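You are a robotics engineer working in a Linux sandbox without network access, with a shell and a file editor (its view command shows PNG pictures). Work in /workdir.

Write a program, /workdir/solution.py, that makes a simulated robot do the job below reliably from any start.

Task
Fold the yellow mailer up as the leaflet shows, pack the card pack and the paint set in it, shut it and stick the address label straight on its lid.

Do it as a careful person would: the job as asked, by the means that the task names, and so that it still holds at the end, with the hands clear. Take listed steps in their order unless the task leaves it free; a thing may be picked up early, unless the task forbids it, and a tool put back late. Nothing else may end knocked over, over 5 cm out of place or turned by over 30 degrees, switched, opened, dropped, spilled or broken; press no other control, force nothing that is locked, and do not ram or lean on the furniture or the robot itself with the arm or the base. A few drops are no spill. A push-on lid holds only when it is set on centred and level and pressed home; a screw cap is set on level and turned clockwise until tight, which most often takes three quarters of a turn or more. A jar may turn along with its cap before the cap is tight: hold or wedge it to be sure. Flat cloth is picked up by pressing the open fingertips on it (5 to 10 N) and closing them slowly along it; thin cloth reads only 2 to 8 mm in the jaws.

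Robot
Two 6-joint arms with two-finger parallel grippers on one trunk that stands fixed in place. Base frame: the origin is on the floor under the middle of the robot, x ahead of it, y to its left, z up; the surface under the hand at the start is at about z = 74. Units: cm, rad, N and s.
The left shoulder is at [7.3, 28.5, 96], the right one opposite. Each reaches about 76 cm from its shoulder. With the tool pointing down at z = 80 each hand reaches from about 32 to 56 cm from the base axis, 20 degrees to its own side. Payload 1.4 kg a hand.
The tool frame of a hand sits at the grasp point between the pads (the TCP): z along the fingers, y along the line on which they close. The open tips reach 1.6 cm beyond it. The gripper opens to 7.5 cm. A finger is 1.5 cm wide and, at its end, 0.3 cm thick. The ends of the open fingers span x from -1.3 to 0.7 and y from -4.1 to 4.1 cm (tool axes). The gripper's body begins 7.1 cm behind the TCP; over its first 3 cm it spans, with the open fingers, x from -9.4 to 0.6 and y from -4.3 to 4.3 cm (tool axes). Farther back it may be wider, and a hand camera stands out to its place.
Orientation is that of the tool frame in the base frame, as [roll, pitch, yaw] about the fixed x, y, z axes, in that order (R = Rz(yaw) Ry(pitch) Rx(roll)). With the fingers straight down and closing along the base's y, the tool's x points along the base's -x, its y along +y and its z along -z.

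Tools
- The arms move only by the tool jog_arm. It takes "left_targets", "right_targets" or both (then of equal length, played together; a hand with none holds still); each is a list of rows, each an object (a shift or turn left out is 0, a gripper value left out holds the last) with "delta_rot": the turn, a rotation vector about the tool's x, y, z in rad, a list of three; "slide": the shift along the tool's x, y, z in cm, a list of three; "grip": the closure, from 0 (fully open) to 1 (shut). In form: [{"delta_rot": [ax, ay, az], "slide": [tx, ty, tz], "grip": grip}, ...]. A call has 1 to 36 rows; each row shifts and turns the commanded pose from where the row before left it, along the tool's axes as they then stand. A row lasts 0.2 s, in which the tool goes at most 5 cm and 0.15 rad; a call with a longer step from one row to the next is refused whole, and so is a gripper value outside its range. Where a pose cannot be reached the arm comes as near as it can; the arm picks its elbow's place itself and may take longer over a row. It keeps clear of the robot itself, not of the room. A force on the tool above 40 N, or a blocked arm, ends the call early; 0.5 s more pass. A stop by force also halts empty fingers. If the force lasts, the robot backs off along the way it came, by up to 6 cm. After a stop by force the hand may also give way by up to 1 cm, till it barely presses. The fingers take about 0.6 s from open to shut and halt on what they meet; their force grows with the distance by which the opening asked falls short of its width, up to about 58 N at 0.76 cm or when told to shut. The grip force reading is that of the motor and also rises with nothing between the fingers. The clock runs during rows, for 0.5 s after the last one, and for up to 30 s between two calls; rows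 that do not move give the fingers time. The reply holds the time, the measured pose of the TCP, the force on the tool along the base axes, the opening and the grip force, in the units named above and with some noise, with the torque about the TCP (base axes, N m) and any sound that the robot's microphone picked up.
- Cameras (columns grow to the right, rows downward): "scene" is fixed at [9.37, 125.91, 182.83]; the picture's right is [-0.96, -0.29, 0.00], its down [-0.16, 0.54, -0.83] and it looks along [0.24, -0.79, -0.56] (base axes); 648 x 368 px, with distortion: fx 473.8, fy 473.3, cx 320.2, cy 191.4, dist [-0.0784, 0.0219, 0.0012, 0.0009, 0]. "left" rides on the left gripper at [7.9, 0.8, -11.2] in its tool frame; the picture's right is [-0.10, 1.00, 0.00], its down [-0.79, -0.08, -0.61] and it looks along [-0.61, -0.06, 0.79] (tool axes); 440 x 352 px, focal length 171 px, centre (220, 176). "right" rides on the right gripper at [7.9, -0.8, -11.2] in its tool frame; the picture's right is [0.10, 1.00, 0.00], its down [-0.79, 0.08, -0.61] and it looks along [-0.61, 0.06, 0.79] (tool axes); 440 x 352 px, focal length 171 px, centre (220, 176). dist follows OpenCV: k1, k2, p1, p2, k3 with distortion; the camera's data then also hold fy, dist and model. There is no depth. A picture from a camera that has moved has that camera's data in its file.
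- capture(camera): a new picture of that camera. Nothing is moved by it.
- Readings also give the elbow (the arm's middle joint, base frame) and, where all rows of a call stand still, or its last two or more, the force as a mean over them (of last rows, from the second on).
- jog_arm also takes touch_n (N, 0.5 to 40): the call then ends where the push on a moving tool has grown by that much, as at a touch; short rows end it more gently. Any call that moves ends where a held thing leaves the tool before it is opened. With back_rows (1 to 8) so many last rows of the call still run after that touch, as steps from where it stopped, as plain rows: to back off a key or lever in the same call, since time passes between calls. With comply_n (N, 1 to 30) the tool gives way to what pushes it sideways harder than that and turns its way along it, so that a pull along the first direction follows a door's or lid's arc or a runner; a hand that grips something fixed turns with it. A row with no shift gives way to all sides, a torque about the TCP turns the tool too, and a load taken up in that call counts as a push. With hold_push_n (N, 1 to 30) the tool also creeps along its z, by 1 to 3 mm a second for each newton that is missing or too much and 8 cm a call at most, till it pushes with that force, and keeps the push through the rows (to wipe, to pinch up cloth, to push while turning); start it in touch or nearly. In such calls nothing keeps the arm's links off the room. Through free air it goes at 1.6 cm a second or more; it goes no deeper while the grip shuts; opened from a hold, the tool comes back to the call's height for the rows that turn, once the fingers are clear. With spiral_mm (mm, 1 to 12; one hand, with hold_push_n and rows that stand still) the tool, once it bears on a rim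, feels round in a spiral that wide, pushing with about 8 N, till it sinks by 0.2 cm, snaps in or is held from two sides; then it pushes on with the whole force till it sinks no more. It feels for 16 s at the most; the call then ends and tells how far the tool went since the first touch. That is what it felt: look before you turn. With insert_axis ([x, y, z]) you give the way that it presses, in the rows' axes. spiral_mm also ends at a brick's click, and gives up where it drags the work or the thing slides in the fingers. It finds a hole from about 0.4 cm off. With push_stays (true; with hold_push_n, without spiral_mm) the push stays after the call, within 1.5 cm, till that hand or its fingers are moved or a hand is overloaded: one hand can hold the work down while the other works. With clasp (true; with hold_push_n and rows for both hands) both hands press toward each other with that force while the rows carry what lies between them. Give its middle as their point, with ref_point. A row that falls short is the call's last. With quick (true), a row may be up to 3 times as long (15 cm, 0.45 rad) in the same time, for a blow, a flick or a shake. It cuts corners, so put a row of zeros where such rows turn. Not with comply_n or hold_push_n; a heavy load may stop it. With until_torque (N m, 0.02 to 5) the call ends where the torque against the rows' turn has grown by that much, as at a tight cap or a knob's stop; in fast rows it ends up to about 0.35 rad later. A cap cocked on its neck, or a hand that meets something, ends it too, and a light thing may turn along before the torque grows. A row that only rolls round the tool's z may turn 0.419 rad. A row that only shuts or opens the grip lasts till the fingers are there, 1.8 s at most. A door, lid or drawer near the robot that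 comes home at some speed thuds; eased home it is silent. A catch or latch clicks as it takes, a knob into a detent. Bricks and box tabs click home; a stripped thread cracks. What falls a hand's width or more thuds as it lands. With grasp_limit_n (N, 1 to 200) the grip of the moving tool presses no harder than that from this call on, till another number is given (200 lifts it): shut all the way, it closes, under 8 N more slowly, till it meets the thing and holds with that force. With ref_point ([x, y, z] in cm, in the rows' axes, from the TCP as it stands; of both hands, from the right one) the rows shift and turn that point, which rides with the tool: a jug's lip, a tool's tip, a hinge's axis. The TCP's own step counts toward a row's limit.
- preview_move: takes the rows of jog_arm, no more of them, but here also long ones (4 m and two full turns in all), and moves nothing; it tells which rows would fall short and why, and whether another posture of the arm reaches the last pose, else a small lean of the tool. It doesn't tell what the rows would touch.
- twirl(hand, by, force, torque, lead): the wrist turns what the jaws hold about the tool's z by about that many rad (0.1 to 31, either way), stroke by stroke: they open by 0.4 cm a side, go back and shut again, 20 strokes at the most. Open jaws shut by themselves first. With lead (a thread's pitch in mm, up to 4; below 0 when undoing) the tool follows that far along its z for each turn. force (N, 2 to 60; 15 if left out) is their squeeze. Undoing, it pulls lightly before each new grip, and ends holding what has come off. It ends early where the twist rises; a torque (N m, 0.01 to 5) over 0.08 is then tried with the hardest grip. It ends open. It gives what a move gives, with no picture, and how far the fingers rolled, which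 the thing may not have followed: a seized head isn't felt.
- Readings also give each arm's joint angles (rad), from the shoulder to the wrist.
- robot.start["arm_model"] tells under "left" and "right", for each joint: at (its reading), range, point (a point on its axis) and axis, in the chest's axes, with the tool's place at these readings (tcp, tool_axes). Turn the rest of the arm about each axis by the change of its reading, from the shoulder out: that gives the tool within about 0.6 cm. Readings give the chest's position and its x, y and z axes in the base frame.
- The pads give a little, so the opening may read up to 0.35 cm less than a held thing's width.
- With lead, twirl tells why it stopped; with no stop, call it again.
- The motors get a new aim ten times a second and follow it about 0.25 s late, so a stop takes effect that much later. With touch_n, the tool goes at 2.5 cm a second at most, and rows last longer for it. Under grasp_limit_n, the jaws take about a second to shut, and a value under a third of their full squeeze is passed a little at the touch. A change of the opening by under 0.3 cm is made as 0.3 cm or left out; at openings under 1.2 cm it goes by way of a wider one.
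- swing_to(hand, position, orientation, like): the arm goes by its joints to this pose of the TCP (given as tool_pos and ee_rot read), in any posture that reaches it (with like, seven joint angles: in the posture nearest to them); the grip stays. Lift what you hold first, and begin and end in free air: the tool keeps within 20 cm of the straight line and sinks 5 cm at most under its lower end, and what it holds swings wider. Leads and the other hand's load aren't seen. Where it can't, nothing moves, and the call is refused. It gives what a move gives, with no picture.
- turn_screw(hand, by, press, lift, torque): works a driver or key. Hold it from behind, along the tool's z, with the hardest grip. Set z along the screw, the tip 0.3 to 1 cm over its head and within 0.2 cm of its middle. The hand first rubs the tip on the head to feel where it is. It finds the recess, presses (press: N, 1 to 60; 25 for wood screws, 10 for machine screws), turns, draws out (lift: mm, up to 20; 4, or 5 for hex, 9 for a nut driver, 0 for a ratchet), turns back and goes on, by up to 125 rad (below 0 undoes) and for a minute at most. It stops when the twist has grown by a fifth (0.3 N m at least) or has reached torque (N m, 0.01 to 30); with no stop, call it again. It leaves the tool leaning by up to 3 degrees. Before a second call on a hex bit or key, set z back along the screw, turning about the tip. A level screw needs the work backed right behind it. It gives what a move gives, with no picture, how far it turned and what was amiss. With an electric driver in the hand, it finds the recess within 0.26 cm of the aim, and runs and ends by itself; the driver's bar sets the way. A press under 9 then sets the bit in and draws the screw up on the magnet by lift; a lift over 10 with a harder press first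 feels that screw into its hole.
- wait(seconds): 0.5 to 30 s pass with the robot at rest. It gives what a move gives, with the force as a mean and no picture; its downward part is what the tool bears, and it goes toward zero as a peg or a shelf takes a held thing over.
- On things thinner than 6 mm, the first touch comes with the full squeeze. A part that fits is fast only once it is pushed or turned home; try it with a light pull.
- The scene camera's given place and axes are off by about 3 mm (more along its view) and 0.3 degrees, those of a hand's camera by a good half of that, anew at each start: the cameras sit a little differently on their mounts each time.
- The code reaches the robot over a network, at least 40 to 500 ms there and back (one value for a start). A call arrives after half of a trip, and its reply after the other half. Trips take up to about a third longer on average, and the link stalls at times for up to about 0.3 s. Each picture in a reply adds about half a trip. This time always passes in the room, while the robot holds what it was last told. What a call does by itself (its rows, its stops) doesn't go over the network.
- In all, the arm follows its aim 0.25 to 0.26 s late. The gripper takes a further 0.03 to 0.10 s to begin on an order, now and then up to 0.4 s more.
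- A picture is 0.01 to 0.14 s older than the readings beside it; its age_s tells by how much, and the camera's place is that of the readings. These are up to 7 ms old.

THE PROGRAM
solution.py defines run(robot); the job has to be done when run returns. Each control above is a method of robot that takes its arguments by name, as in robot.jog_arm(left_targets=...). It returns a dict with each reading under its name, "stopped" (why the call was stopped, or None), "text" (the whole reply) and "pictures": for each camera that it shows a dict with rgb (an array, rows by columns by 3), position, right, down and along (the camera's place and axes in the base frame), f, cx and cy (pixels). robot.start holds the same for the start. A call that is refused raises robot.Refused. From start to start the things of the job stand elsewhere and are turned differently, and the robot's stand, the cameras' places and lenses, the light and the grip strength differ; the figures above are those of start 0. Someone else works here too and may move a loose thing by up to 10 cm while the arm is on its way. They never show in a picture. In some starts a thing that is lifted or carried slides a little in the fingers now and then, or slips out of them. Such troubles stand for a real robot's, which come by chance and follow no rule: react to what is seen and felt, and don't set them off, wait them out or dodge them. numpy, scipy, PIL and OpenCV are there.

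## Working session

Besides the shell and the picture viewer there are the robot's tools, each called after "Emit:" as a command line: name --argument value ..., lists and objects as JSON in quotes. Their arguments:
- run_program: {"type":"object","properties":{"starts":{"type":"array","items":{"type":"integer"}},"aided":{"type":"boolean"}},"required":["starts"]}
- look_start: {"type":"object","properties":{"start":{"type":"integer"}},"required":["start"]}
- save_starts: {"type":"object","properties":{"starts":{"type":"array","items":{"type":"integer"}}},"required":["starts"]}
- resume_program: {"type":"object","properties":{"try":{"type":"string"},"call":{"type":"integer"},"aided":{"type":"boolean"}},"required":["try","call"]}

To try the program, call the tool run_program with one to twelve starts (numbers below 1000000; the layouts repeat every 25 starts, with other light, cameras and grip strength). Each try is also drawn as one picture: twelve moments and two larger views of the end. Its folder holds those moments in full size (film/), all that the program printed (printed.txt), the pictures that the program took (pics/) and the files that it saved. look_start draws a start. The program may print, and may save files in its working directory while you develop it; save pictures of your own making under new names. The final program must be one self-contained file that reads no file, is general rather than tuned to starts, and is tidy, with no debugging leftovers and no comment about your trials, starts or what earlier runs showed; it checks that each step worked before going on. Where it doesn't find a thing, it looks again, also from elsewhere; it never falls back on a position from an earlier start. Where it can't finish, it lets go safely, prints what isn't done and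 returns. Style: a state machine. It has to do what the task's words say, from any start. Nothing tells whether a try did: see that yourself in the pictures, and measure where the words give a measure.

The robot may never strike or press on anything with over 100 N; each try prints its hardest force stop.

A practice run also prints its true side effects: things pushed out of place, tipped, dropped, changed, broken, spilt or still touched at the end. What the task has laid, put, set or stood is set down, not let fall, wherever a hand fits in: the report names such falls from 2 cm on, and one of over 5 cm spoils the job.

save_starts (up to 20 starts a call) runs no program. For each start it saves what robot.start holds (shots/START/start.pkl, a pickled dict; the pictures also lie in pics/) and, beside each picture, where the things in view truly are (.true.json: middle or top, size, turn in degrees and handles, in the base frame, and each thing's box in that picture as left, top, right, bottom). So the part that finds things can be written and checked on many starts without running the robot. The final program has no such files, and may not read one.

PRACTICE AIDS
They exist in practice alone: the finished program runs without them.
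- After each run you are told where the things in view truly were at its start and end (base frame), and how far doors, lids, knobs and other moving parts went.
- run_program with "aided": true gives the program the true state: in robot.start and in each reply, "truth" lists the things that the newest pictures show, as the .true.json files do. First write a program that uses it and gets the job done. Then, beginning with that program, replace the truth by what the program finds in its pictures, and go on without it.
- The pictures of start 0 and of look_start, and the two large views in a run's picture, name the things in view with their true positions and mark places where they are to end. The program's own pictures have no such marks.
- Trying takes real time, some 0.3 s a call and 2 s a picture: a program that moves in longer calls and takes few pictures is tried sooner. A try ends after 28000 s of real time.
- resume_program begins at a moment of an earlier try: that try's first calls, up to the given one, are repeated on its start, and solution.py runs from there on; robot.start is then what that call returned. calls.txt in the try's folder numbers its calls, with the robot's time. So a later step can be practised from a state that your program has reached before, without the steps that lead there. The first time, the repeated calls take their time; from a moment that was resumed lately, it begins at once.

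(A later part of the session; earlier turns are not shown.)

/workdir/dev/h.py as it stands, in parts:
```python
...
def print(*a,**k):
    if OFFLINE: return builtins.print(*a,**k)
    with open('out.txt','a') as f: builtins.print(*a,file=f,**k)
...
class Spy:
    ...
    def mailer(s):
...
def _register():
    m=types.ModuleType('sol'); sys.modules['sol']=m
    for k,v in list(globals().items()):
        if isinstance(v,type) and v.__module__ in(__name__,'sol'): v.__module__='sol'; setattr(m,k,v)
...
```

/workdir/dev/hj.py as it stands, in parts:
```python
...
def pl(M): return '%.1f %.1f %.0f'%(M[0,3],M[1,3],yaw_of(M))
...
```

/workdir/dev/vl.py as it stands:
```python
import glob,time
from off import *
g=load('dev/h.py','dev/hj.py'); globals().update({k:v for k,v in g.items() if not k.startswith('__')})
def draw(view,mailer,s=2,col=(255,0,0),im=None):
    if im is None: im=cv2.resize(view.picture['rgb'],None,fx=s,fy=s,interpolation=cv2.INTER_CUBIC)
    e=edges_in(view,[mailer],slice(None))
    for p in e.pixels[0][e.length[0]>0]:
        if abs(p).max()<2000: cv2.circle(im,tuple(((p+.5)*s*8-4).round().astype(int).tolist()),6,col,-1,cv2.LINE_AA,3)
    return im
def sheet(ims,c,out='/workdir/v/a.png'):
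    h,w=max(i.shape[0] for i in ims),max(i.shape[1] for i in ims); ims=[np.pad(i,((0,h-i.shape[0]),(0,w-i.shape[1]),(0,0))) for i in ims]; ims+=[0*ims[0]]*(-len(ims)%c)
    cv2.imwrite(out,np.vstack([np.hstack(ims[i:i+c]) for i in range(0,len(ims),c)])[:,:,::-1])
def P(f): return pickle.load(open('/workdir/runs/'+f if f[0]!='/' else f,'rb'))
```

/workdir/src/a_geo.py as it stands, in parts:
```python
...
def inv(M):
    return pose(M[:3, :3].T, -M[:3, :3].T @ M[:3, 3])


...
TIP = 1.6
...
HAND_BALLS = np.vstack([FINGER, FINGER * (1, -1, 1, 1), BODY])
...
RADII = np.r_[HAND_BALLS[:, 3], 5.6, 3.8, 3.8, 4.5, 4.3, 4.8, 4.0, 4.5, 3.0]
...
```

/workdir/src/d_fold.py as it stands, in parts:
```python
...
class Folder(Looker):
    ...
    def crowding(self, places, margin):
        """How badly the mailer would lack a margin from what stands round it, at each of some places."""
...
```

View /workdir/v/a.png

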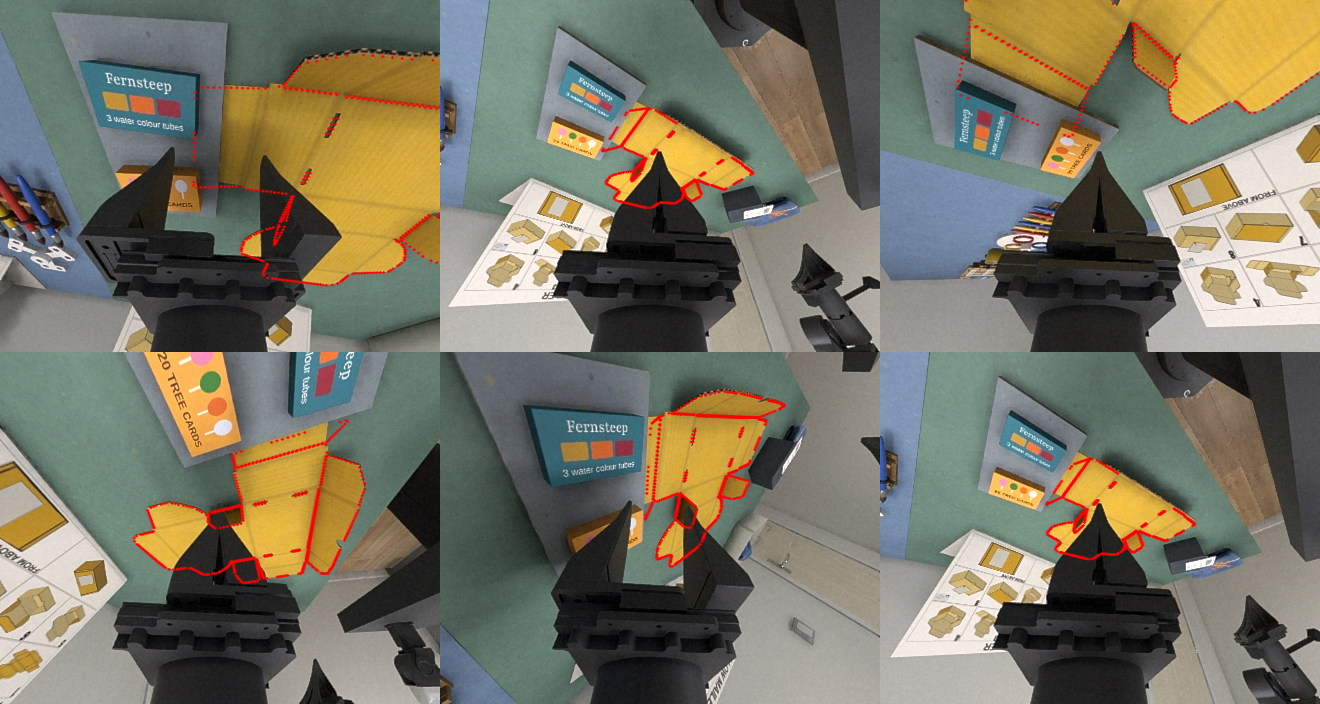

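```bash
cd /workdir/dev; cat > x1.py <<'E'
from vl import *
_register()
job,tr,tag=P('075_start81/ck_166.pkl')
B=job.mailer.place
for n,(into,half) in job.obstacles.items(): print(n,pl(inv(B)@inv(into)),(inv(into))[2,3],half)
print({k:(v['centre'],v.get('yaw'),v.get('size'),v.get('tilt')) for k,v in tr.items() if 'board' in k})
print(HAND_BALLS[:4],RADII[:4],TIP)
print(job.crowding(B,0),job.crowding(B,.5))
E
python3 x1.py; cd ..; grep -E "^== CK|Could not|END|SLIDE|EFFORTS" runs/075_start82/out.txt | sed -E 's/(t=[0-9]+).*/\1/' | cut -c1-170
```

```text
== CK 0 find the mailer t=0
== CK 5 calibrate the arms t=7
Could not calibrate the arms: the label is not to be seen.
== CK 53 calibrate the arms t=96
== CK 119 make room to crease t=239
 EFFORTS 39 -16 -69: 0.4
== CK 119 crease the front wall t=239
== CK 155 crease the right back ear t=313
== CK 195 crease the left back ear t=376
== CK 233 crease the right inner wall t=436
Could not crease the right inner wall: something has been moved.
== CK 265 make room to crease t=487
 EFFORTS 37 -16 -64: 2.7
== CK 265 crease the right inner wall t=487
== CK 280 crease the left inner wall t=512
Could not crease the left inner wall: a flap does not come off the table.
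== CK 338 make room to crease t=608
 EFFORTS 41 -22 -67: 0.0
== CK 338 crease the left inner wall t=608
== CK 364 make room to fold the first side t=651
 EFFORTS 41 -22 -67: x2 | 39 -9 -90: 1.3 | 39 -8 -100: 0.6 | 41 -9 -90: 1.3 | 37 -8 -90: 4.3 | 41 -9 -100: 0.8
 SLIDE 40.9 -21.7 -67 > 39.0 -8.0 -100 4
== CK 381 stand the front wall up t=688
== CK 402 fold the first ears in t=722
== CK 418 raise the first side wall t=749
== CK 432 raise the back wall t=770
Could not raise the back wall: something has been moved.
Could not make room to fold the first side: the label is not to be seen.
== CK 474 make room to fold the first side t=856
 EFFORTS 39 -9 -100: 0.2
== CK 474 raise the back wall t=856
== CK 569 roll the first side wall over t=1009
== CK 668 make room to fold the second side t=1137
 EFFORTS 38 -9 -102: 13.8 | 39 -4 -90: 6.4 | 39 -4 -100: 6.2 | 39 -7 -90: 4.6 | 41 -5 -90: 4.2
 SLIDE 38.4 -8.8 -102 > 41.0 -5.0 -90 1
Could not make room to fold the second side: the mailer has moved.
== CK 684 make room to fold the second side t=1170
 EFFORTS 37 -3 -111: x2 | 39 -5 -90: 7.1 | 39 -5 -100: 10.6 | 41 -6 -90: 6.2 | 39 -8 -90: 7.1 | 39 -6 -80: 4.6
 SLIDE 37.2 -3.0 -111 > 39.0 -6.0 -80 2
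== CK 701 fold the second ears in t=1203
== CK 742 raise the second side wall t=1274
== CK 757 roll the second side wall over t=1301
== CK 792 make room to pack t=1347
 EFFORTS 39 -4 -82: 0.4
== CK 792 pack the card pack t=1347
Could not pack the card pack: the card pack is not where it was.
== CK 804 make room to pack t=1372
 EFFORTS 39 -3 -81: 0.5
== CK 804 pack the card pack t=1372
END stopped t=1410Traceback (most recent call last):
  File "/workdir/dev/x1.py", line 2, in <module>
    _register()
    ^^^^^^^^^
NameError: name '_register' is not defined
```

```bash
cd /workdir/dev; sed -i 's/^_register()/g["_register"]()/' x1.py; python3 x1.py; cd ..; head -30 runs/075_start82/out.txt | cut -c1-150 | grep -v "^#"; W=150 dev/part 075_start82 "CK.*crease the left inner" 1 | grep -vE "^#" ;  W=170 dev/part 075_start82 "CK.*crease the left inner" 1 | sed -n 3,22p
```

```text
table -5.8 20.8 82 69.0 [ 60. 120.   5.]
trunk -14.3 -38.5 82 73.25 [17.25 43.5  13.25]
leaflet -1.7 49.6 82 89.0 [ 11. 100.  15.]
card pack 25.3 6.1 6 76.0 [4.5 2.8 0.9]
paint set 25.7 -4.0 -1 76.0 [4.4 2.5 0.9]
board 25.5 1.0 -178 74.55 [ 6.5  10.5   0.55]
feeder -32.7 5.5 -32 77.9 [6.4 7.6 3.9]
{'small goods board': ([45.6, -34.2, 74.6], 100.0, [13.0, 21.0, 1.1], 1)}
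[[ 0.    0.2   0.3   0.45]
 [-1.    0.2   0.    0.4 ]
 [ 0.    0.4  -1.5   0.6 ]
 [-2.    0.4  -1.6   0.5 ]] [0.45 0.4  0.6  0.5 ] 1.6
0.2500000000000029 1.0000000000000058
== CK 0 find the mailer t=0 
== CK 5 calibrate the arms t=7 
 FIT #23 42s cpu3 share 1.00 true 40.0 -17.0 -70 gauge -1.17 -0.66 1.4°
 NOTICE #23 card pack False true 37.8 -45.8 -112 z75.1 off -0.01 0.18 1.6° dz0.0 in box frame 27.27 -11.67 -42.5°
 NOTICE #26 card pack True true 37.8 -45.8 -112 z75.1 off -0.13 -0.20 0.1° dz-1.1 in box frame 27.26 -11.70 -42.6°
 NOTICE #26 paint set False true 46.8 -50.0 -119 z75.1 off -0.00 0.19 -0.4° dz0.0 in box frame 34.48 -4.81 -49.6°
 NOTICE #28 paint set False true 46.8 -50.0 -119 z75.1 off 0.06 0.08 -0.4° dz0.0 in box frame 34.48 -4.81 -49.6°
 NOTICE #30 paint set True true 46.8 -50.0 -119 z75.1 off 0.09 0.67 0.6° dz-1.1 in box frame 34.48 -4.81 -49.5°
 NOTICE #30 label False true 49.4 19.2 -101 z81.5 off 0.02 0.72 2.1° dz0.0 in box frame -29.21 22.35 -31.5°
 NOTICE #33 label False true 49.4 19.2 -101 z81.5 off 48.16 25.86 99.6° dz0.0 in box frame -29.22 22.34 -31.5°
 NOTICE #36 label False true 49.4 19.2 -101 z81.5 off 44.33 31.70 99.1° dz0.0 in box frame -29.10 22.49 -31.8°
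== CK 280 crease the left inner wall t=512 fr=59 Lbe=72 Ri=69 Rbe=61
 > flip a flap right ((2, -12, -1), 48) cost 2.4 k2 Lbe/finger9:0.9 trunk/cam:5.8
 LOOK #283 fit 0.52 off 0.11 0.03 -0.0° | fr=59 Lbe=71 | ERR  
 LOOK #295 fit 0.48 off 0.01 0.09 -0.0° | fr=59 Lbe=65 | ERR  
 LOOK #305 fit 0.46 off 0.02 0.03 0.1° | fr=59 Lbe=59 | ERR  ?Rbe9 ?Ri11 
 LOOK #307 fit 0.31 off 0.10 0.05 -0.0° | fr=59 Rbe=61 Ri=68 Lbe=59 | ERR  
 LOOK #318 fit 0.46 off -0.04 0.07 0.1° | fr=59 Lbe=59 | ERR  ?Rbe10 
 LOOK #320 fit 0.49 off 0.04 0.09 -0.1° | fr=59 Rbe=61 Ri=68 Lbe=59 | ERR  
 LOOK #331 fit 0.49 off 0.03 0.08 0.2° | fr=59 Lbe=55 | ERR  
Could not crease the left inner wall: a flap does not come off the table.
#281 r [-18.8 1.9 5.4] F-2,0,1 o7.46 
 LOOK #283 fit 0.52 off 0.11 0.03 -0.0° | fr=59 Lbe=71 | ERR  
#284 r [-18.9 1.9 1 ] F1,0,0 o7.46 
#285 r [-18.8 1.8 0.7] F1,-3,1 o7.46 
#286 r [-19 2.1 0.9] F0,1,-1 o7.46 
#287 r [-19.3 2.1 0.5] F6,-0,20 o7.39 
#288 r [-19.6 2.2 0.4] F-0,-2,18 o6.03 
#292 r [-17.7 3.2 2.3] F-8,-4,23 o4.27 Lbe=66 b 1.1 0.6 0.0 -2° 
#293 r [-19 1.9 5.5] F1,-2,-0 o7.48 b 2.1 0.4 -0.1 -1° 
 LOOK #295 fit 0.48 off 0.01 0.09 -0.0° | fr=59 Lbe=65 | ERR  
#296 r [-19 1.9 0.8] F-0,0,-0 o7.48 
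#297 r [-18.9 1.9 0.8] F-0,-0,-1 o7.48 
#298 r [-19.3 1.9 0.5] F7,-1,23 o7.39 
#299 r [-20 2 0.4] F1,-1,18 o5.50 
#302 r [-18 2.7 2.3] F-7,-4,21 o4.18 Lbe=58 fr=59 b 1.4 0.5 0.0 -1° 
#303 r [-18.9 1.8 5.3] F0,-2,-1 o7.48 b 2.3 0.3 0.0 -1° 
 LOOK #305 fit 0.46 off 0.02 0.03 0.1° | fr=59 Lbe=59 | ERR  ?Rbe9 ?Ri11 
#306 r [15.9 3 9.5] F-0,-2,0 o2.40 
 LOOK #307 fit 0.31 off 0.10 0.05 -0.0° | fr=59 Rbe=61 Ri=68 Lbe=59 | ERR  
#308 r [-19.1 2 1 ] F1,-2,2 o7.50 
```

```bash
cd /workdir; W=150 dev/part 075_start76 "CK.*shut the lid" | head -24; W=150 dev/part 075_start78 "CK.*shut the lid" | head -24; W=150 dev/part 075_start72 "CK.*shut the lid" | head -24
```

```text
== CK 604 shut the lid t=912 Ri=96 Rr=84 Ro=90 Rfe=90 Rbe=90 fr=89 Lfe=87 Lo=49 Rw=95 ba=89 Li=75 Lr=46 Lbe=88 Lw=93 tu=56
 > shut the lid right (1, 29) cost 2.1 k5 Lw/finger12:2.6 trunk/link8:6.5
#605 r [0.1 4.7 24.7] F5,-3,-2 o5.35 b -0.4 -0.1 -0.1 -1° 
 LOOK #607 fit 0.25 off 0.23 0.01 0.2° | tu=56 Rw=95 Lw=93 | ERR  
#608 r [0 6.2 22.2] F1,-1,-0 o5.35 
#609 r [0 6.2 21.9] F-2,1,2 o5.35 
#610 r [-0 5.5 20.5] F-5,3,2 o6.08 tu=70 
#611 r [-0 5.2 19.9] F-5,4,2 o6.36 tu=82 li=4 
#612 r [-0.1 3.9 18.2] F-1,1,4 o5.64 tu=97 li=8 
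#613 r [0 2.9 16.5] F-0,1,4 o4.96 tu=112 
#614 r [-0 2.3 15.3] F-5,3,5 o3.98 tu=124 li=12 
#615 r [-0.1 2.2 15.3] F-1,3,10 o3.06 tu=128 li=14 Li=82 
#616 r [-0.1 1.7 15.1] F-1,5,13 o3.09 tu=133 li=17 Li=98 
#617 r [-0.2 1.7 14.9] F2,6,14 o3.13 tu=141 Li=102 
#618 r [-0.3 1.4 15 ] F1,7,17 o3.18 tu=152 li=19 Lw=96 Li=104 b -0.4 -0.6 -0.1 -1° 
#619 r [-0.3 1 14.9] F3,5,22 o3.21 tu=163 Li=106 Lbe=96 b -0.5 -1.2 -0.1 -2° 
#620 r [-0.2 -2.1 9.6] F2,-1,6 o5.98 li=2 tu=95 Lw=93 Li=84 b -0.5 -5.1 -0.1 0° 
#621 r [-0.5 -2.1 9.6] F4,-2,24 o6.00 Rr=84 Lbe=89 b -0.6 -5.1 0.0 0° 
#623 r [0.3 -4.4 14.1] F2,-2,-2 o5.97 tu=84 li=6 b -0.3 -6.6 -0.1 -1° 
#624 r [30.8 -8.1 19.2] F0,3,-0 o5.62 li=-0 ba=88 b 22.3 -6.4 4.6 -46° t12 
 LOOK #626 fit -0.57 -0.30 off -20.10 -11.57 45.9° | tu=85 Rw=95 Lw=92 | ERR Rw 101>101(95) li 90>90(-0) TILT 12
Could not shut the lid: the mailer does not look as it should.
== CK 670 shut the lid t=1171 Rfe=90 fr=88 Ro=90 Rr=75 Ri=104 Lfe=88 Lw=92 Lbe=88 ba=88 Rbe=90 Lo=50 Rw=96 Lr=44 Li=76 tu=55
 > shut the lid left (-1, 29) cost 2.1 k5 Rw/finger12:2.6 trunk/link8:6.5
#671 r [28.8 -2.5 19.5] F-1,1,1 o0.00 
#672 l [0.2 5.1 24.8] F-1,0,0 o4.93 
 LOOK #674 fit 0.29 off 0.08 0.28 -0.6° | tu=55 Rw=96 Lw=92 | ERR Lw 99>104(92) Rw 110>110(96) 
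#675 l [-0.1 6.4 22.2] F-2,-2,0 o4.93 
#676 l [-0 5.6 21 ] F2,6,2 o5.92 tu=68 
#677 l [-0 5.1 19.9] F2,3,2 o6.23 tu=86 li=3 
#678 l [0 3.7 18.3] F1,1,3 o5.61 tu=100 li=7 ba=89 
#679 l [-0.2 3 16.1] F-2,-3,2 o5.02 tu=120 Li=77 
#680 l [0.1 2.4 15.2] F3,4,4 o3.94 tu=130 li=11 
#681 l [0.1 2.2 14.7] F-0,2,7 o2.82 tu=140 li=15 Li=85 
#682 l [0.1 1.6 14.3] F1,7,10 o2.98 tu=147 li=18 Li=98 
#683 l [-0 0.7 13.4] F2,6,12 o3.01 tu=161 Lw=95 Li=101 Lbe=92 b -0.0 -2.3 -0.1 1° 
#684 l [-0.3 0.4 13.3] F-1,3,16 o3.10 tu=172 li=20 Lw=97 Li=106 Lbe=94 b -0.0 -3.3 -0.1 1° 
#685 l [-0.5 0.1 12.9] F-3,3,26 o3.66 li=22 Lw=99 ba=91 Li=111 Lbe=96 b -0.0 -3.3 0.0 1° t1 
#686 l [-0.3 -2.5 9.8] F-2,-2,7 o6.04 li=3 tu=111 Lw=92 ba=89 Li=88 Lbe=91 b -0.0 -5.6 0.0 2° 
#687 l [-0.4 -1.5 9.5] F-3,-0,24 o6.08 li=18 b 0.0 -5.4 1.0 2° t11 
#689 l [-0.3 -4.4 14 ] F-0,-0,-1 o6.04 tu=99 li=8 Li=85 b -0.2 -6.8 -0.1 2° 
#690 l [-28.3 -16 19.3] F1,2,-0 o5.27 tu=119 li=1 Li=80 Lr=34 ba=87 Lo=58 b -17.0 -12.4 6.8 65° t19 
 LOOK #692 fit -0.66 -0.25 off 18.49 -10.09 -64.7° | tu=119 Rw=94 Lw=91 | ERR Lw 104>104(91) li 90>90(1) Rw 110>110(94) tu 90>90(119) TILT 19
Could not shut the lid: the mailer does not look as it should.
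== CK 714 shut the lid t=1202 Lfe=90 Li=104 Lr=75 Rfe=90 Lo=90 fr=89 Ro=90 Rr=83 Ri=96 Lbe=90 ba=90 Lw=91 Rbe=90 tu=56 Rw=96
 > shut the lid left (-1, 22) cost 1.8 k4 Rw/finger12:2.6 trunk/link8:6.5
#715 r [32 -10.6 19.4] F0,-2,0 o0.00 
#716 l [-0.1 4.1 24.4] F-5,-5,-3 o4.86 
 LOOK #718 fit 0.38 off 0.09 0.17 -0.3° | tu=56 Rw=96 Lw=91 | ERR Lw 98>101(91) Rw 104>104(96) 
#719 l [-0 5.4 21.8] F0,-0,2 o4.86 
#720 l [-0.1 4.8 20.4] F3,3,1 o5.64 tu=66 li=4 
#721 l [-0.1 4.2 19.1] F4,4,3 o5.95 tu=87 li=6 
#722 l [-0.2 3.5 17.8] F-3,-2,0 o5.47 tu=102 li=9 
#723 l [0 2.8 16.1] F-4,-3,3 o4.86 tu=118 
#724 l [0.4 2.2 15.1] F-3,-3,3 o3.88 tu=127 
#725 l [0.3 1.8 14.3] F-1,-0,6 o2.89 tu=139 li=15 
#726 l [0.1 -0.7 11.2] F3,3,4 o2.92 tu=143 li=43 
#727 l [0 -1.5 9.9] F3,2,3 o2.92 li=54 
#728 l [0 -2 8.8] F2,2,2 o2.92 li=63 
#729 l [-0 -2.3 7.5] F1,-1,3 o3.03 li=72 
#730 l [-0.1 -3.9 7.8] F-3,-2,2 o5.98 tu=99 li=79 
#731 l [0 -4.1 6.4] F-0,-1,16 o5.98 li=91 tu=88 
#733 l [-0.2 -4.6 14 ] F0,1,-2 o5.98 
#734 l [-27.2 -10.9 19.6] F0,2,1 o0.00 
 LOOK #736 fit 0.64 off 0.07 0.13 -0.7° | Lw=91 | ERR Lw 101>101(91) ?Rw9 
#737 r [9.3 10.3 11.8] F5,-6,-1 o0.00 
 LOOK #738 fit 0.64 off -0.15 0.03 -0.3° | li=91 tu=88 Rw=96 Lw=91 | ERR Lw 101>102(91) Rw 104>104(96) ?tu15 ?Rw10 
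#739 r [2.9 -1.1 8.9] F-4,5,0 o0.00 
```

```bash
cd /workdir; cat src/f_label.py; grep -hE "passed its limit|blocked" runs/075_start*/out.txt | cut -c1-200; for s in 74 79; do grep -B7 -A2 -E "passed its limit" runs/075_start$s/out.txt | sed -E 's/ lag[0-9./]+//' | cut -c1-170; done | head -50
```

```text
# ---------------------------------------------------------------- the label

STRIP = SIZES['label'][1] / 3


def sloping(deg):
    return vec(0, cosd(deg), -sind(deg))


class Labeller(Packer):
    """Peels the label off its feeder and sticks it on the lid."""

    label_way = None

    def label_spot(self):
        return self.mailer.place @ pose(None, (0, 0, LID_TOP))

    def on_label(self, stance, laid):
        """Tool pose in the frame of a label that is held by its near end and `laid` (0 to 1) from its far end on."""
        pitch, slant, facing = stance
        hang = pitch + 7
        bend = 1.5 * STRIP * Y - STRIP * (sloping(hang * (1 - laid) ** 2) + sloping(hang * (1 - laid ** 2)))
        R = aim(sloping(pitch), facing * X) @ turn(Y, slant)
        return tip_at(R, bend - (1.8 * cosd(pitch) + 0.5 * abs(sind(slant))) * sloping(pitch) + 0.3 * R[:, 0])

    def plan_peel(self):
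        """A pinch on the label's free end, as flat as the arm can make it both at the feeder and at the box."""
        ways = []
        for hand, stance in product(self.hands.values(), product((38, 46, 54, 62), (0, 20, -20, 35, -35), (1, -1))):
            here, spot = self.things['label'] @ self.on_label(stance, 1), self.label_spot()
            keys = [(back_off(here, 5), 6.5), (here, 6.5), (shifted(here, 9 * Z), 0),
                    (shifted(spot @ self.on_label(stance, 0), 3 * Z), 0), (spot @ self.on_label(stance, 1), 2.5),
                    (spot @ shifted(self.on_label(stance, 1), (0, -4, 0.3)), 2.5)]
            ways.append(Way(hand, [key + (self.mailer,) for key in keys], stance, stance[0] / 40 + abs(stance[1]) / 40))
        return self.choose(ways, ['feeder', 'lid', 'tuck', 'front'], 'take the label')

    def peel(self, way):
        hand, stance = way.hand, way.settings
        self.approach('label', way)
        label = self.things['label']
        M = label @ self.on_label(stance, 1)
        self.move(hand, back_off(M, 2))
        self.settle(hand)
        self.move(hand, M, speed=0.7)
        self.jaws(hand, 0, grasp_limit_n=30)
        self.clench(hand)
        self.move(hand, *(label @ self.on_label(stance, t) for t in (0.8, 0.6, 0.3, 0)), speed=0.6)
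        self.move(hand, shifted(hand.target.pose, 4 * Z))
        self.take_up('label', hand, self.on_label(stance, 0), [(-2, 3.4, 1), (2, 3.4, 1)])
        self.label_way = way

    def lay(self):
        """Touch the label's far end on the lid and roll the rest down.

        The lower finger sticks to the glue, so the other hand pins the label while that finger is drawn out."""
        hand, stance = self.label_way.hand, self.label_way.settings
        helper = self.other(hand)
        self.park(helper)
        self.travel(hand, shifted(self.label_spot() @ self.on_label(stance, 0), 3 * Z))
        self.look()
        path = [self.label_spot() @ self.on_label(stance, t) for t in np.linspace(0, 1, 5)]
        self.move(hand, shifted(path[0], Z))
        self.settle(hand)
        self.move(hand, *path, speed=0.4)
        self.hand_over(hand, self.label_spot())
        with suppress(Trouble):
            (above, *_), (M, *_) = self.plan_pin(helper).keys
            self.travel(helper, above, 0)
            self.move(helper, shifted(M, 0.7 * Z), M, speed=1.5)
            self.hold(helper, M, 16)
        M, back = shifted(path[-1], 0.3 * Z), -4 * self.mailer.place[:3, 1]
        self.move(hand, Target(M, 2.2), speed=0.5, loose=True)
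        self.move(hand, shifted(M, back), shifted(M, back + 4 * Z), speed=0.6, loose=True)
        self.lift_off(helper)

    def plan_pin(self, hand):
        """Shut fingers on the label's far half, clear of the hand at its near end."""
        ways = []
        for x, y, inward, ahead, roll in product((0, 2), (3, 1), (0.2, 0.5, 0.8), (-0.3, 0, 0.3), range(-90, 91, 30)):
            R = aim(vec(inward * hand.side, ahead, -1), turn(Z, roll) @ -Y)
            M = self.label_spot() @ tip_at(R, (-x * hand.side, y, 0.1))
            keys = [(shifted(M, 5 * Z), 0, self.mailer), (M, 0, self.mailer)]
            ways.append(Way(hand, keys, R, np.hypot(ahead, inward - 0.3) + 0.1 * (x - y + 3)))
        return self.choose(ways, ['lid', 'tuck', 'front', 'back'], 'pin the label', self.other(hand).balls())

    def plan_rub(self):
        ways = []
        for hand, ahead, inward, facing in product(self.hands.values(), (0, 0.2), (0, 0.2, 0.4), (1, -1)):
            R = aim(vec(0, ahead, -1), -Y) if facing > 0 else aim(vec(inward * hand.side, ahead, -1), hand.side * X)
            keys = [(self.label_spot() @ tip_at(R, (0, y, z)), 4.4, self.mailer) for y, z in ((3, 4), (3, 0), (-3, 0))]
            ways.append(Way(hand, keys, R, ahead + inward + (facing < 0)))
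        return self.choose(ways, ['lid', 'tuck', 'front', 'back'], 'press the label on')

    def rub(self, way):
        """Press the label on all over with the fingertips."""
        hand = way.hand
        self.arrive(way)
        for opening, y in product((0.8, 4.4), (3.4, 1.1, -1.1, -3.4)):
            M = self.label_spot() @ tip_at(way.settings, (0, y, 0))
            self.move(hand, Target(shifted(M, 1.2 * Z), opening), M, *[pressing(M, opening, -10 * Z)] * 3, M,
                      shifted(M, 1.2 * Z), speed=1.2)
        self.move(hand, shifted(M, 7 * Z))
#99 194s l [11 9 2.9] m[1.51 -0.03 0.84] 3.4° F [0 2 2] o4.51 Rbe=22 |box 0.4 0.2 0.0 -0° t0 stopped in row 16 (left hand): the arm was blocked (hand on something outsi
#111 211s l [10.8 8.8 3 ] m[1.52 -0.24 1.03] 3.5° F [0 -3 2] o4.40 Rbe=62 |box 0.4 0.1 0.0 -1° t0 stopped in row 16 (left hand): the arm was blocked (hand on something outsi
#178 296s r [-11 10 2.7] m[-1.41 0 0.5 ] 2.3° F [1 -2 1] o4.49 Lbe=22 |box -0.4 0.1 -0.1 1° t0 stopped in row 16 (right hand): the arm was blocked (hand on something outs
#239 383s r [-18.2 -2.2 3.1] m[-1.38 -0.24 0.84] 3.2° F [1 -1 1] o5.25 Li=22 |box -0.3 -0.1 0.0 0° t0 stopped in row 16 (right hand): the arm was blocked (hand on something outs
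#165 315s r [-10.8 9.7 2.7] m[-1.21 -0.34 0.47] 2.3° F [1 0 1] o4.43 Lbe=21 stopped in row 16 (right hand): the arm was blocked (hand on something outs
#211 398s r [-18.1 -2.4 3 ] m[-1.46 -0.45 0.97] 3.3° F [-0 -0 0] o5.24 Li=21 |box -0.4 -0.1 0.0 1° t0 stopped in row 16 (right hand): the arm was blocked (hand on something outs
#109 206s l [10.7 8.7 2.8] m[1.08 -0.28 0.54] 2.3° F [1 0 -0] o4.37 Rbe=21 |box -0.2 0.1 0.0 -2° t0 stopped in row 16 (left hand): the arm was blocked (hand on something outsi
#121 223s l [10.6 8.3 2.8] m[1.3 -0.7 0.89] 2.8° F [0 1 2] o4.14 Rbe=33 |box -0.4 0.5 0.0 -4° t0 stopped in row 16 (left hand): the arm was blocked (hand on something outsi
#218 373s r [16.7 4.9 3.3] m[0.11 2.85 1.34] 5.6° F [1 1 2] o4.79 Ri=50 Rr=6 Rbe=52 |box -1.1 0.2 0.0 9° t0 stopped in row 16 (right hand): the force on the tool passed its limit at 4
#242 408s l [-18.9 -2.1 1.9] m[0 -0.12 0.94] 0.8° F [2 -1 1] o7.47 stopped in row 3 (left hand): the force on the tool passed its limit at 40 
Could not crease the left inner wall: stopped in row 3 (left hand): the force on the tool passed its limit at 40 N (the readings are from after the stop); the commanded pose is now the measured one.
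#442 706s r [10.2 3.1 3.2] m[-0.18 0.27 0.36] 2.6° F [0 -1 -0] o0.21 Rbe=63 Li=121 Lr=57 Lw=-2 stopped in row 3 (right hand): the arm was blocked; the commanded pose is n
 tab 8.52 0.44 #442 jaws 1.02>1.04 grip 2 Fz -0  stopped in row 3 (right hand): the arm was blocked; the commanded pose
#146 276s r [-10.9 10.1 2.7] m[-1.54 0.07 0.7 ] 2.3° F [1 -1 0] o4.52 Lbe=22 |box -0.4 0.1 0.0 0° t0 stopped in row 16 (right hand): the arm was blocked (hand on something outs
#251 449s r [-19.2 -2 0.5] m[-0.62 0.01 0.31] 2.0° F [-3 2 -1] o6.31 stopped in row 1 (right hand): the force on the tool passed its limit at 40
#657 1125s l [-8.8 3.7 2 ] m[0.45 0.31 0.25] 2.1° F [-2 -2 4] o1.08 |box -0.1 0.5 -0.1 -3° t0 stopped in row 1 (left hand): the arm was blocked; the commanded pose is no
#115 222s l [11 9.9 3 ] m[1.39 -0.09 0.65] 2.6° F [-1 1 0] o4.55 Rbe=21 stopped in row 16 (left hand): the arm was blocked (hand on something outsi
#127 240s l [10.7 9.5 3 ] m[1.42 -0.46 1.11] 3.7° F [0 -2 4] o4.17 Rbe=73 |box 0.4 0.0 0.0 -1° t0 stopped in row 16 (left hand): the arm was blocked (hand on something outsi
#69 136s r [4.8 -9.6 1 ] m[0.27 -2.82 -0.84] 31.2° F [0 -0 1] o4.88 stopped in row 5 (right hand): the force on the tool passed its limit at 40
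#299 461s r [-10.1 7.7 2.6] m[-0.77 -0.31 0.59] 2.7° F [1 -2 2] o4.48 Lbe=22 |box 0.3 0.2 0.0 2° t0 stopped in row 16 (right hand): the arm was blocked (hand on something outs
#816 1209s r [10.9 1.9 11.5] m[6.37 -3.55 -0.48] 4.0° F [1 -2 0] o0.00 |box -2.4 -3.4 -0.1 -12° t0 stopped in row 9 (left hand): the force on the tool passed its limit at 40 
Could not fold the right wing: stopped in row 9 (left hand): the force on the tool passed its limit at 40 N (the readings are from after the stop); the commanded pose is now the measured one.
 LOOK #209 359s cpu0.3 fit 0.47 off 0.06 0.01 -0.2° | fr=58 Rbe=53 Ri=20 | ERR fr 50>50(58) 
#210 361s r [18.6 1.9 1.1] m[-0.21 -0.09 0.23] 0.6° F [-0 0 1] o7.50 
#211 362s r [18.7 2.3 1.1] m[-0.15 0.26 0.23] 0.7° F [-0 0 1] o7.50 
#212 362s r [18.6 2.2 1.1] m[-0.21 0.15 0.21] 0.6° F [1 -0 0] o7.50 
#213 363s r [18.9 1.9 1 ] m[0.06 -0.09 0.11] 0.1° F [-1 0 0] o7.50 
#214 366s r [19.3 1.6 0.7] m[0.48 -0.42 1.02] 3.0° F [-5 -2 26] o7.45 
#215 367s r [20 1.7 0.6] m[1.56 -0.28 0.77] 5.7° F [-1 -1 24] o5.74 Ri=16 Rr=-2 
#218 373s r [16.7 4.9 3.3] m[0.11 2.85 1.34] 5.6° F [1 1 2] o4.79 Ri=50 Rr=6 Rbe=52 |box -1.1 0.2 0.0 9° t0 stopped in row 16 (right hand): the force on the tool passed i
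#219 375s r [18.3 1.4 4.6] m[-0.51 -0.57 -1.14] 2.7° F [-3 1 -1] o7.47 Ri=25 Rr=0 |box -1.2 -0.7 0.0 6° t0 
 LOOK #221 375s cpu0.3 fit 0.43 off 0.04 0.09 0.1° | fr=58 Rbe=52 Ri=25 | ERR fr 50>50(58) 
--
#235 400s r [20.7 -1.8 9.4] m[0.13 -0.31 -0.26] 1.0° F [-1 -1 -2] o3.00 
 LOOK #237 400s cpu0.3 fit 0.42 off 0.05 0.03 -0.1° | fr=58 Rbe=52 Ri=59 | ERR  
== CK 237 crease the left inner wall t=400 fr=58 Ri=59 Lbe=72 Rbe=52
 > flip a flap left ((-2, -25, -1), 48) cost 3.5 k1 feeder/finger8:0.2 Lfe/finger2:3.1
#238 404s r [36.3 -1.5 19.3] m[-0.18 -0.17 -0.18] 0.5° F [-1 -1 -1] o0.00 
#239 406s l [-18.8 -2.1 5.6] m[0.03 -0.07 0.1 ] 0.3° F [1 2 1] o7.49 
 LOOK #241 406s cpu0.2 fit 0.37 off 0.00 0.03 0.1° | fr=58 Ri=59 Lbe=71 | ERR  
#242 408s l [-18.9 -2.1 1.9] m[0 -0.12 0.94] 0.8° F [2 -1 1] o7.47 stopped in row 3 (left hand): the force on the tool passed its limit at 40 
Could not crease the left inner wall: stopped in row 3 (left hand): the force on the tool passed its limit at 40 N (the readings are from after the stop); the commanded p
#243 410s l [-18.9 -2.1 1.9] m[0 0 0] 0.0° F [1 -2 0] o7.47 
#244 411s l [-19.4 -5.2 8.1] m[-0.14 -0.12 -0.18] 0.2° F [2 1 -1] o7.49 
```

```bash
cd /workdir; W=170 dev/part 075_start75 "CK.*stick the label" | head -40; W=170 dev/part 075_start75 "CK.*press the label" | head -20
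```

```text
== CK 777 stick the label on t=1245 Rbe=90 Rw=95 Ri=105 Rr=74 Ro=90 li=91 ba=91 Rfe=90 tu=88 fr=89 Lfe=90 Lo=90 Lr=81 Li=98 Lbe=90 Lw=93
 > take the label left (62, 0, -1) cost 1.7 k4 Rw/finger9:5.5 trunk/link8:6.5
#778 l [-22.6 -13 12.8] F-1,1,1 o6.50 
 LOOK #780 fit 0.67 off 0.06 -0.02 -0.2° |  | ERR  
 NOTICE #780 label True true 37.7 21.8 -115 z81.5 off 0.30 -0.02 0.3° dz0.0 in box frame -21.37 -8.99 -13.9°
#781 l [-22.1 -11.8 9.9] F0,1,2 o6.50 
#782 l [-21.9 -11 8 ] F1,-1,3 o6.50 
 tab 8.58 0.18 #783 jaws 0.00>1.07 grip 27 Fz 12  
#785 l [-21.1 -7.3 13.5] F-1,-3,-1 o0.03 
#786 l [-21.2 -7.2 17.9] F-0,-1,-2 o0.03 
#787 l [-0.3 1.8 15.6] F-3,-3,-1 o0.03 
 LOOK #789 fit 0.57 off 0.04 -0.04 -0.2° |  | ERR  
#790 l [-0.1 1.9 13.7] F0,1,3 o0.03 li=89 tu=91 
#791 l [-0.3 1.9 13.6] F1,0,-0 o0.03 
#792 l [-0.3 -1.3 8.1] F-1,0,3 o0.03 li=91 tu=88 
 > pin the label right yaw -37 tilt 30 cost 1.1 k1 other:3.4 Rw/finger2:4.7
#793 r [2.1 3.1 11.7] F2,-2,1 o0.00 
#794 r [1.9 3.2 6.7] F-0,0,0 o0.00 
#795 r [1.9 3 6.6] F0,-1,16 o0.00 
#796 l [-0.5 -1.8 7.5] F-2,-2,0 o2.17 
#797 l [-0.5 -6.1 10.3] F-1,1,-0 o2.17 a pose was out of reach
#798 r [2 2.9 13.4] F-1,2,-0 o0.00 
 LOOK #800 fit 0.22 off -0.04 -0.03 0.0° |  | ERR  
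== CK 800 press the label down t=1284 Rbe=90 Rw=95 Ri=105 Rr=74 Ro=90 li=91 ba=91 Rfe=90 tu=88 fr=89 Lfe=90 Lo=90 Lr=81 Li=98 Lbe=90 Lw=93
== CK 800 press the label down t=1284 Rbe=90 Rw=95 Ri=105 Rr=74 Ro=90 li=91 ba=91 Rfe=90 tu=88 fr=89 Lfe=90 Lo=90 Lr=81 Li=98 Lbe=90 Lw=93
 > press the label on right yaw -90 tilt 11 cost 0.3 k1 Lw/finger0:5.4 trunk/link8:6.5
#801 l [-27.7 -16.2 19.8] F-1,1,0 o0.00 
#802 r [0 2.9 10 ] F-2,2,0 o4.41 
 LOOK #804 fit 0.59 off -0.03 -0.03 0.6° |  | ERR  
#805 r [0.1 3.4 7.6] F4,-4,-2 o0.96 
#806 r [0.1 1 7.1] F0,0,-2 o0.96 
#807 r [0 -1.1 7.2] F0,1,-2 o0.96 
#808 r [0.2 -3.4 7.3] F-3,2,-0 o0.96 
#809 r [-0 3.3 7.3] F2,-2,-1 o4.44 
#810 r [0.1 1.1 7.3] F-2,3,-1 o4.44 
#811 r [0.1 -1.2 7.1] F-1,0,-1 o4.44 
#812 r [0.2 -3.5 7.2] F-0,-0,-2 o4.44 
#813 r [0.1 -3.3 13.2] F0,0,-2 o4.44 
#814 r [30.2 -4.9 19.5] F0,3,2 o0.00 
 LOOK #816 fit 0.58 off 0.34 -0.02 0.4° |  | ERR  
 NOTICE #816 label True true 43.6 -0.8 -101 z80.3 off 0.36 -0.15 1.8° dz0.0 in box frame -0.30 1.57 -0.2°
END None t=1326
```

```bash
cd /workdir; for r in runs/07[0-5]_start*; do grep -qs "take the label" $r/out.txt || continue; echo -n "$r "; grep -A9 "> take the label" $r/out.txt | grep -E "take the label|jaws|NOTICE" | sed -E 's/tab [-0-9. na]+//; s/ cost.*//; s/.*off (.*) dz.*/off \1/' | tr '\n' '|' | cut -c1-130;  grep "NOTICE.*label" $r/out.txt | tail -1 | sed -E 's/.*(z[0-9.]+).*in box/   \1 in box/'; done; grep -n "def tip_at" -A6 src/a_geo.py; grep -n "^SIZES" -A3 src/c_spot.py
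```

```text
runs/070_start0  > take the label left (62, 0, -1)|off 0.36 -0.21 -0.4°| #721 jaws 0.00>1.04 grip 24 Fz 12  |
   z82.6 in box frame -0.44 2.98 -0.5°
runs/070_start11  > take the label left (38, 0, -1)|off 0.15 -0.09 -0.9°| #768 jaws 0.00>0.03 grip 15 Fz 2  |
   z83.4 in box frame -0.47 2.13 0.5°
runs/070_start15  > take the label left (62, 0, -1)|off 0.26 0.14 -0.5°| #691 jaws 0.00>0.04 grip 21 Fz 4  |
   z83.4 in box frame -0.44 2.14 0.7°
runs/070_start2  > take the label left (38, 0, -1)|off 0.10 -0.18 0.0°| #978 jaws 0.00>0.05 grip 12 Fz 1  |
   z81.6 in box frame -0.81 0.99 1.3°
runs/071_start4  > take the label left (38, 20, 1)|off 0.33 0.04 0.3°| #1371 jaws 0.00>0.03 grip 28 Fz 2  |
   z0.1 in box frame -0.03 0.20 0.9°
runs/071_start7  > take the label left (46, 0, -1)|off 0.26 0.35 -0.2°| #749 jaws 0.00>0.04 grip 22 Fz -0  stopped in row 1 (left hand): the held 
   z82.8 in box frame -0.64 0.45 0.4°
runs/072_start55  > take the label left (38, 0, -1)|off 0.23 -0.13 0.4°| #732 jaws 0.00>0.04 grip 32 Fz 0  |
   z0.1 in box frame -0.39 -0.21 0.7°
runs/072_start66  > take the label left (38, 20, 1)|off 0.06 0.17 0.1°|
   z0.0 in box frame -31.82 -20.88 -19.8°
runs/075_start72  > take the label left (46, 0, -1)|off 0.06 -0.04 -0.5°| #747 jaws 0.00>0.03 grip 22 Fz 0  |
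   z0.1 in box frame -0.40 0.20 0.8°
runs/075_start74  > take the label left (38, 0, -1)|off 0.14 0.01 0.3°| #639 jaws 0.00>0.02 grip 43 Fz 0  |
   z0.1 in box frame 0.08 -0.21 0.5°
runs/075_start75  > take the label left (62, 0, -1)|off 0.30 -0.02 0.3°| #783 jaws 0.00>1.07 grip 27 Fz 12  |
   z0.0 in box frame -0.30 1.57 -0.2°
runs/075_start77  > take the label left (46, 0, -1)|off -0.03 0.12 -0.3°| #715 jaws 0.00>0.04 grip 6 Fz 1  |
   z0.1 in box frame -0.39 -0.12 0.0°
runs/075_start79  > take the label left (46, 20, 1)|off -0.03 -0.01 0.8°| #792 jaws 0.00>0.06 grip 15 Fz 3  |
   z0.1 in box frame -0.29 0.34 1.4°
runs/075_start83  > take the label left (62, 0, -1)|off 0.40 0.04 0.0°| #671 jaws 0.00>0.03 grip 36 Fz 0  |
   z0.1 in box frame -0.39 -0.23 -1.2°
123:def tip_at(R, point, side=0.0):
124-    """Tool pose with a fingertip, `side` cm off the middle, at a point."""
125-    return pose(R, np.asarray(point, float) - R @ vec(0, side, TIP))
126-
127-
128-# ---------------------------------------------------------------- arm model
129-
5:SIZES = {'card pack': vec(9, 5.6, 1.8), 'paint set': vec(8.8, 5, 1.8), 'label': vec(7, 9, 0)}
6-GRID = np.stack(np.meshgrid(np.arange(14.0, 90), np.arange(-62.0, 63), 0, indexing='ij'), -1)[:, :, 0]
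7-
8-
```

```bash
cd /workdir; W=170 dev/part 075_start79 "CK.*crease the left back" | sed -n 1,14p; W=170 dev/part 075_start82 "CK.*calibrate" 1 | grep -vE "NOTICE.*(card|paint)" | tail -22
```

```text
== CK 140 crease the left back ear t=253 fr=59 Rbe=58
 > flip a flap left ((1, -25, -1), 48) cost 0.7 k2 fr/cam:4.9 table/body:6.1
#141 r [29.6 6.3 19.4] F-0,-0,-1 o0.00 
#142 l [-11.7 9.8 6.3] F-1,-4,0 o7.50 
 LOOK #144 fit 0.56 off 0.09 -0.03 0.2° | fr=59 Rbe=58 | ERR  
#145 l [-11.8 9.9 1.4] F0,0,1 o7.50 
#146 l [-11.7 9.6 0.6] F-1,-3,3 o7.50 
#147 l [-11.8 10.1 0.9] F1,2,-0 o7.50 
#148 l [-11.7 10.2 0.8] F-0,1,-0 o7.50 
#149 l [-11.8 9.9 0.2] F4,-0,22 o7.45 
#150 l [-11.9 10 0.3] F-1,-0,21 o6.52 b -0.7 0.1 0.0 0° 
#155 l [-10.8 10.4 2.8] F-2,2,21 o5.05 Lbe=53 b -0.4 0.3 0.0 2° 
#156 l [-11.7 10.1 5 ] F1,0,-0 o7.50 Lbe=22 b 0.0 -0.0 0.0 2° 
 LOOK #158 fit 0.52 off -0.02 0.07 0.3° | fr=59 Rbe=58 Lbe=22 | ERR  
#24 l [-45.6 9 19.3] F-2,-2,-1 o0.00 
#25 r [26.9 -10.2 14.7] F-3,-3,-1 o0.00 
#27 r [28.3 -10.5 13.5] F1,1,1 o0.00 
#29 r [28.9 -7.1 14 ] F-2,-2,-0 o0.00 
 NOTICE #30 label False true 49.4 19.2 -101 z81.5 off 0.02 0.72 2.1° dz0.0 in box frame -29.21 22.35 -31.5°
#31 r [9.9 -12 19.5] F1,1,1 o0.00 
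#32 l [-32.9 23.1 13.1] F-1,-4,0 o0.00 
 NOTICE #33 label False true 49.4 19.2 -101 z81.5 off 48.16 25.86 99.6° dz0.0 in box frame -29.22 22.34 -31.5°
#34 l [-45.4 9.2 19.4] F1,2,1 o0.00 
#35 r [22.4 8 15 ] F-3,-5,-1 o0.00 
 NOTICE #36 label False true 49.4 19.2 -101 z81.5 off 44.33 31.70 99.1° dz0.0 in box frame -29.10 22.49 -31.8°
#37 r [15.3 11 14.5] F-1,-7,-1 o0.00 
 NOTICE #38 label False true 49.4 19.2 -101 z81.5 off None in box frame -29.13 22.45 -31.7°
#39 r [24.7 -6.8 14.2] F-1,-1,-0 o0.00 
 NOTICE #40 label False true 49.4 19.2 -101 z81.5 off 34.63 29.18 98.6° dz0.0 in box frame -29.01 22.61 -32.0°
#41 r [15.9 16.9 13.9] F-2,-5,-1 o0.00 
 NOTICE #42 label False true 49.4 19.2 -101 z81.5 off 31.30 29.33 98.1° dz0.0 in box frame -29.13 22.45 -31.7°
#43 r [6.5 15.3 15.5] F1,1,-0 o0.00 
 NOTICE #44 label False true 49.4 19.2 -101 z81.5 off None in box frame -29.20 22.36 -31.6°
#45 r [10 -12 19.5] F1,2,0 o0.00 
#46 l [-40.8 11 13.1] F-2,-2,-1 o0.00 
Could not calibrate the arms: the label is not to be seen.
```

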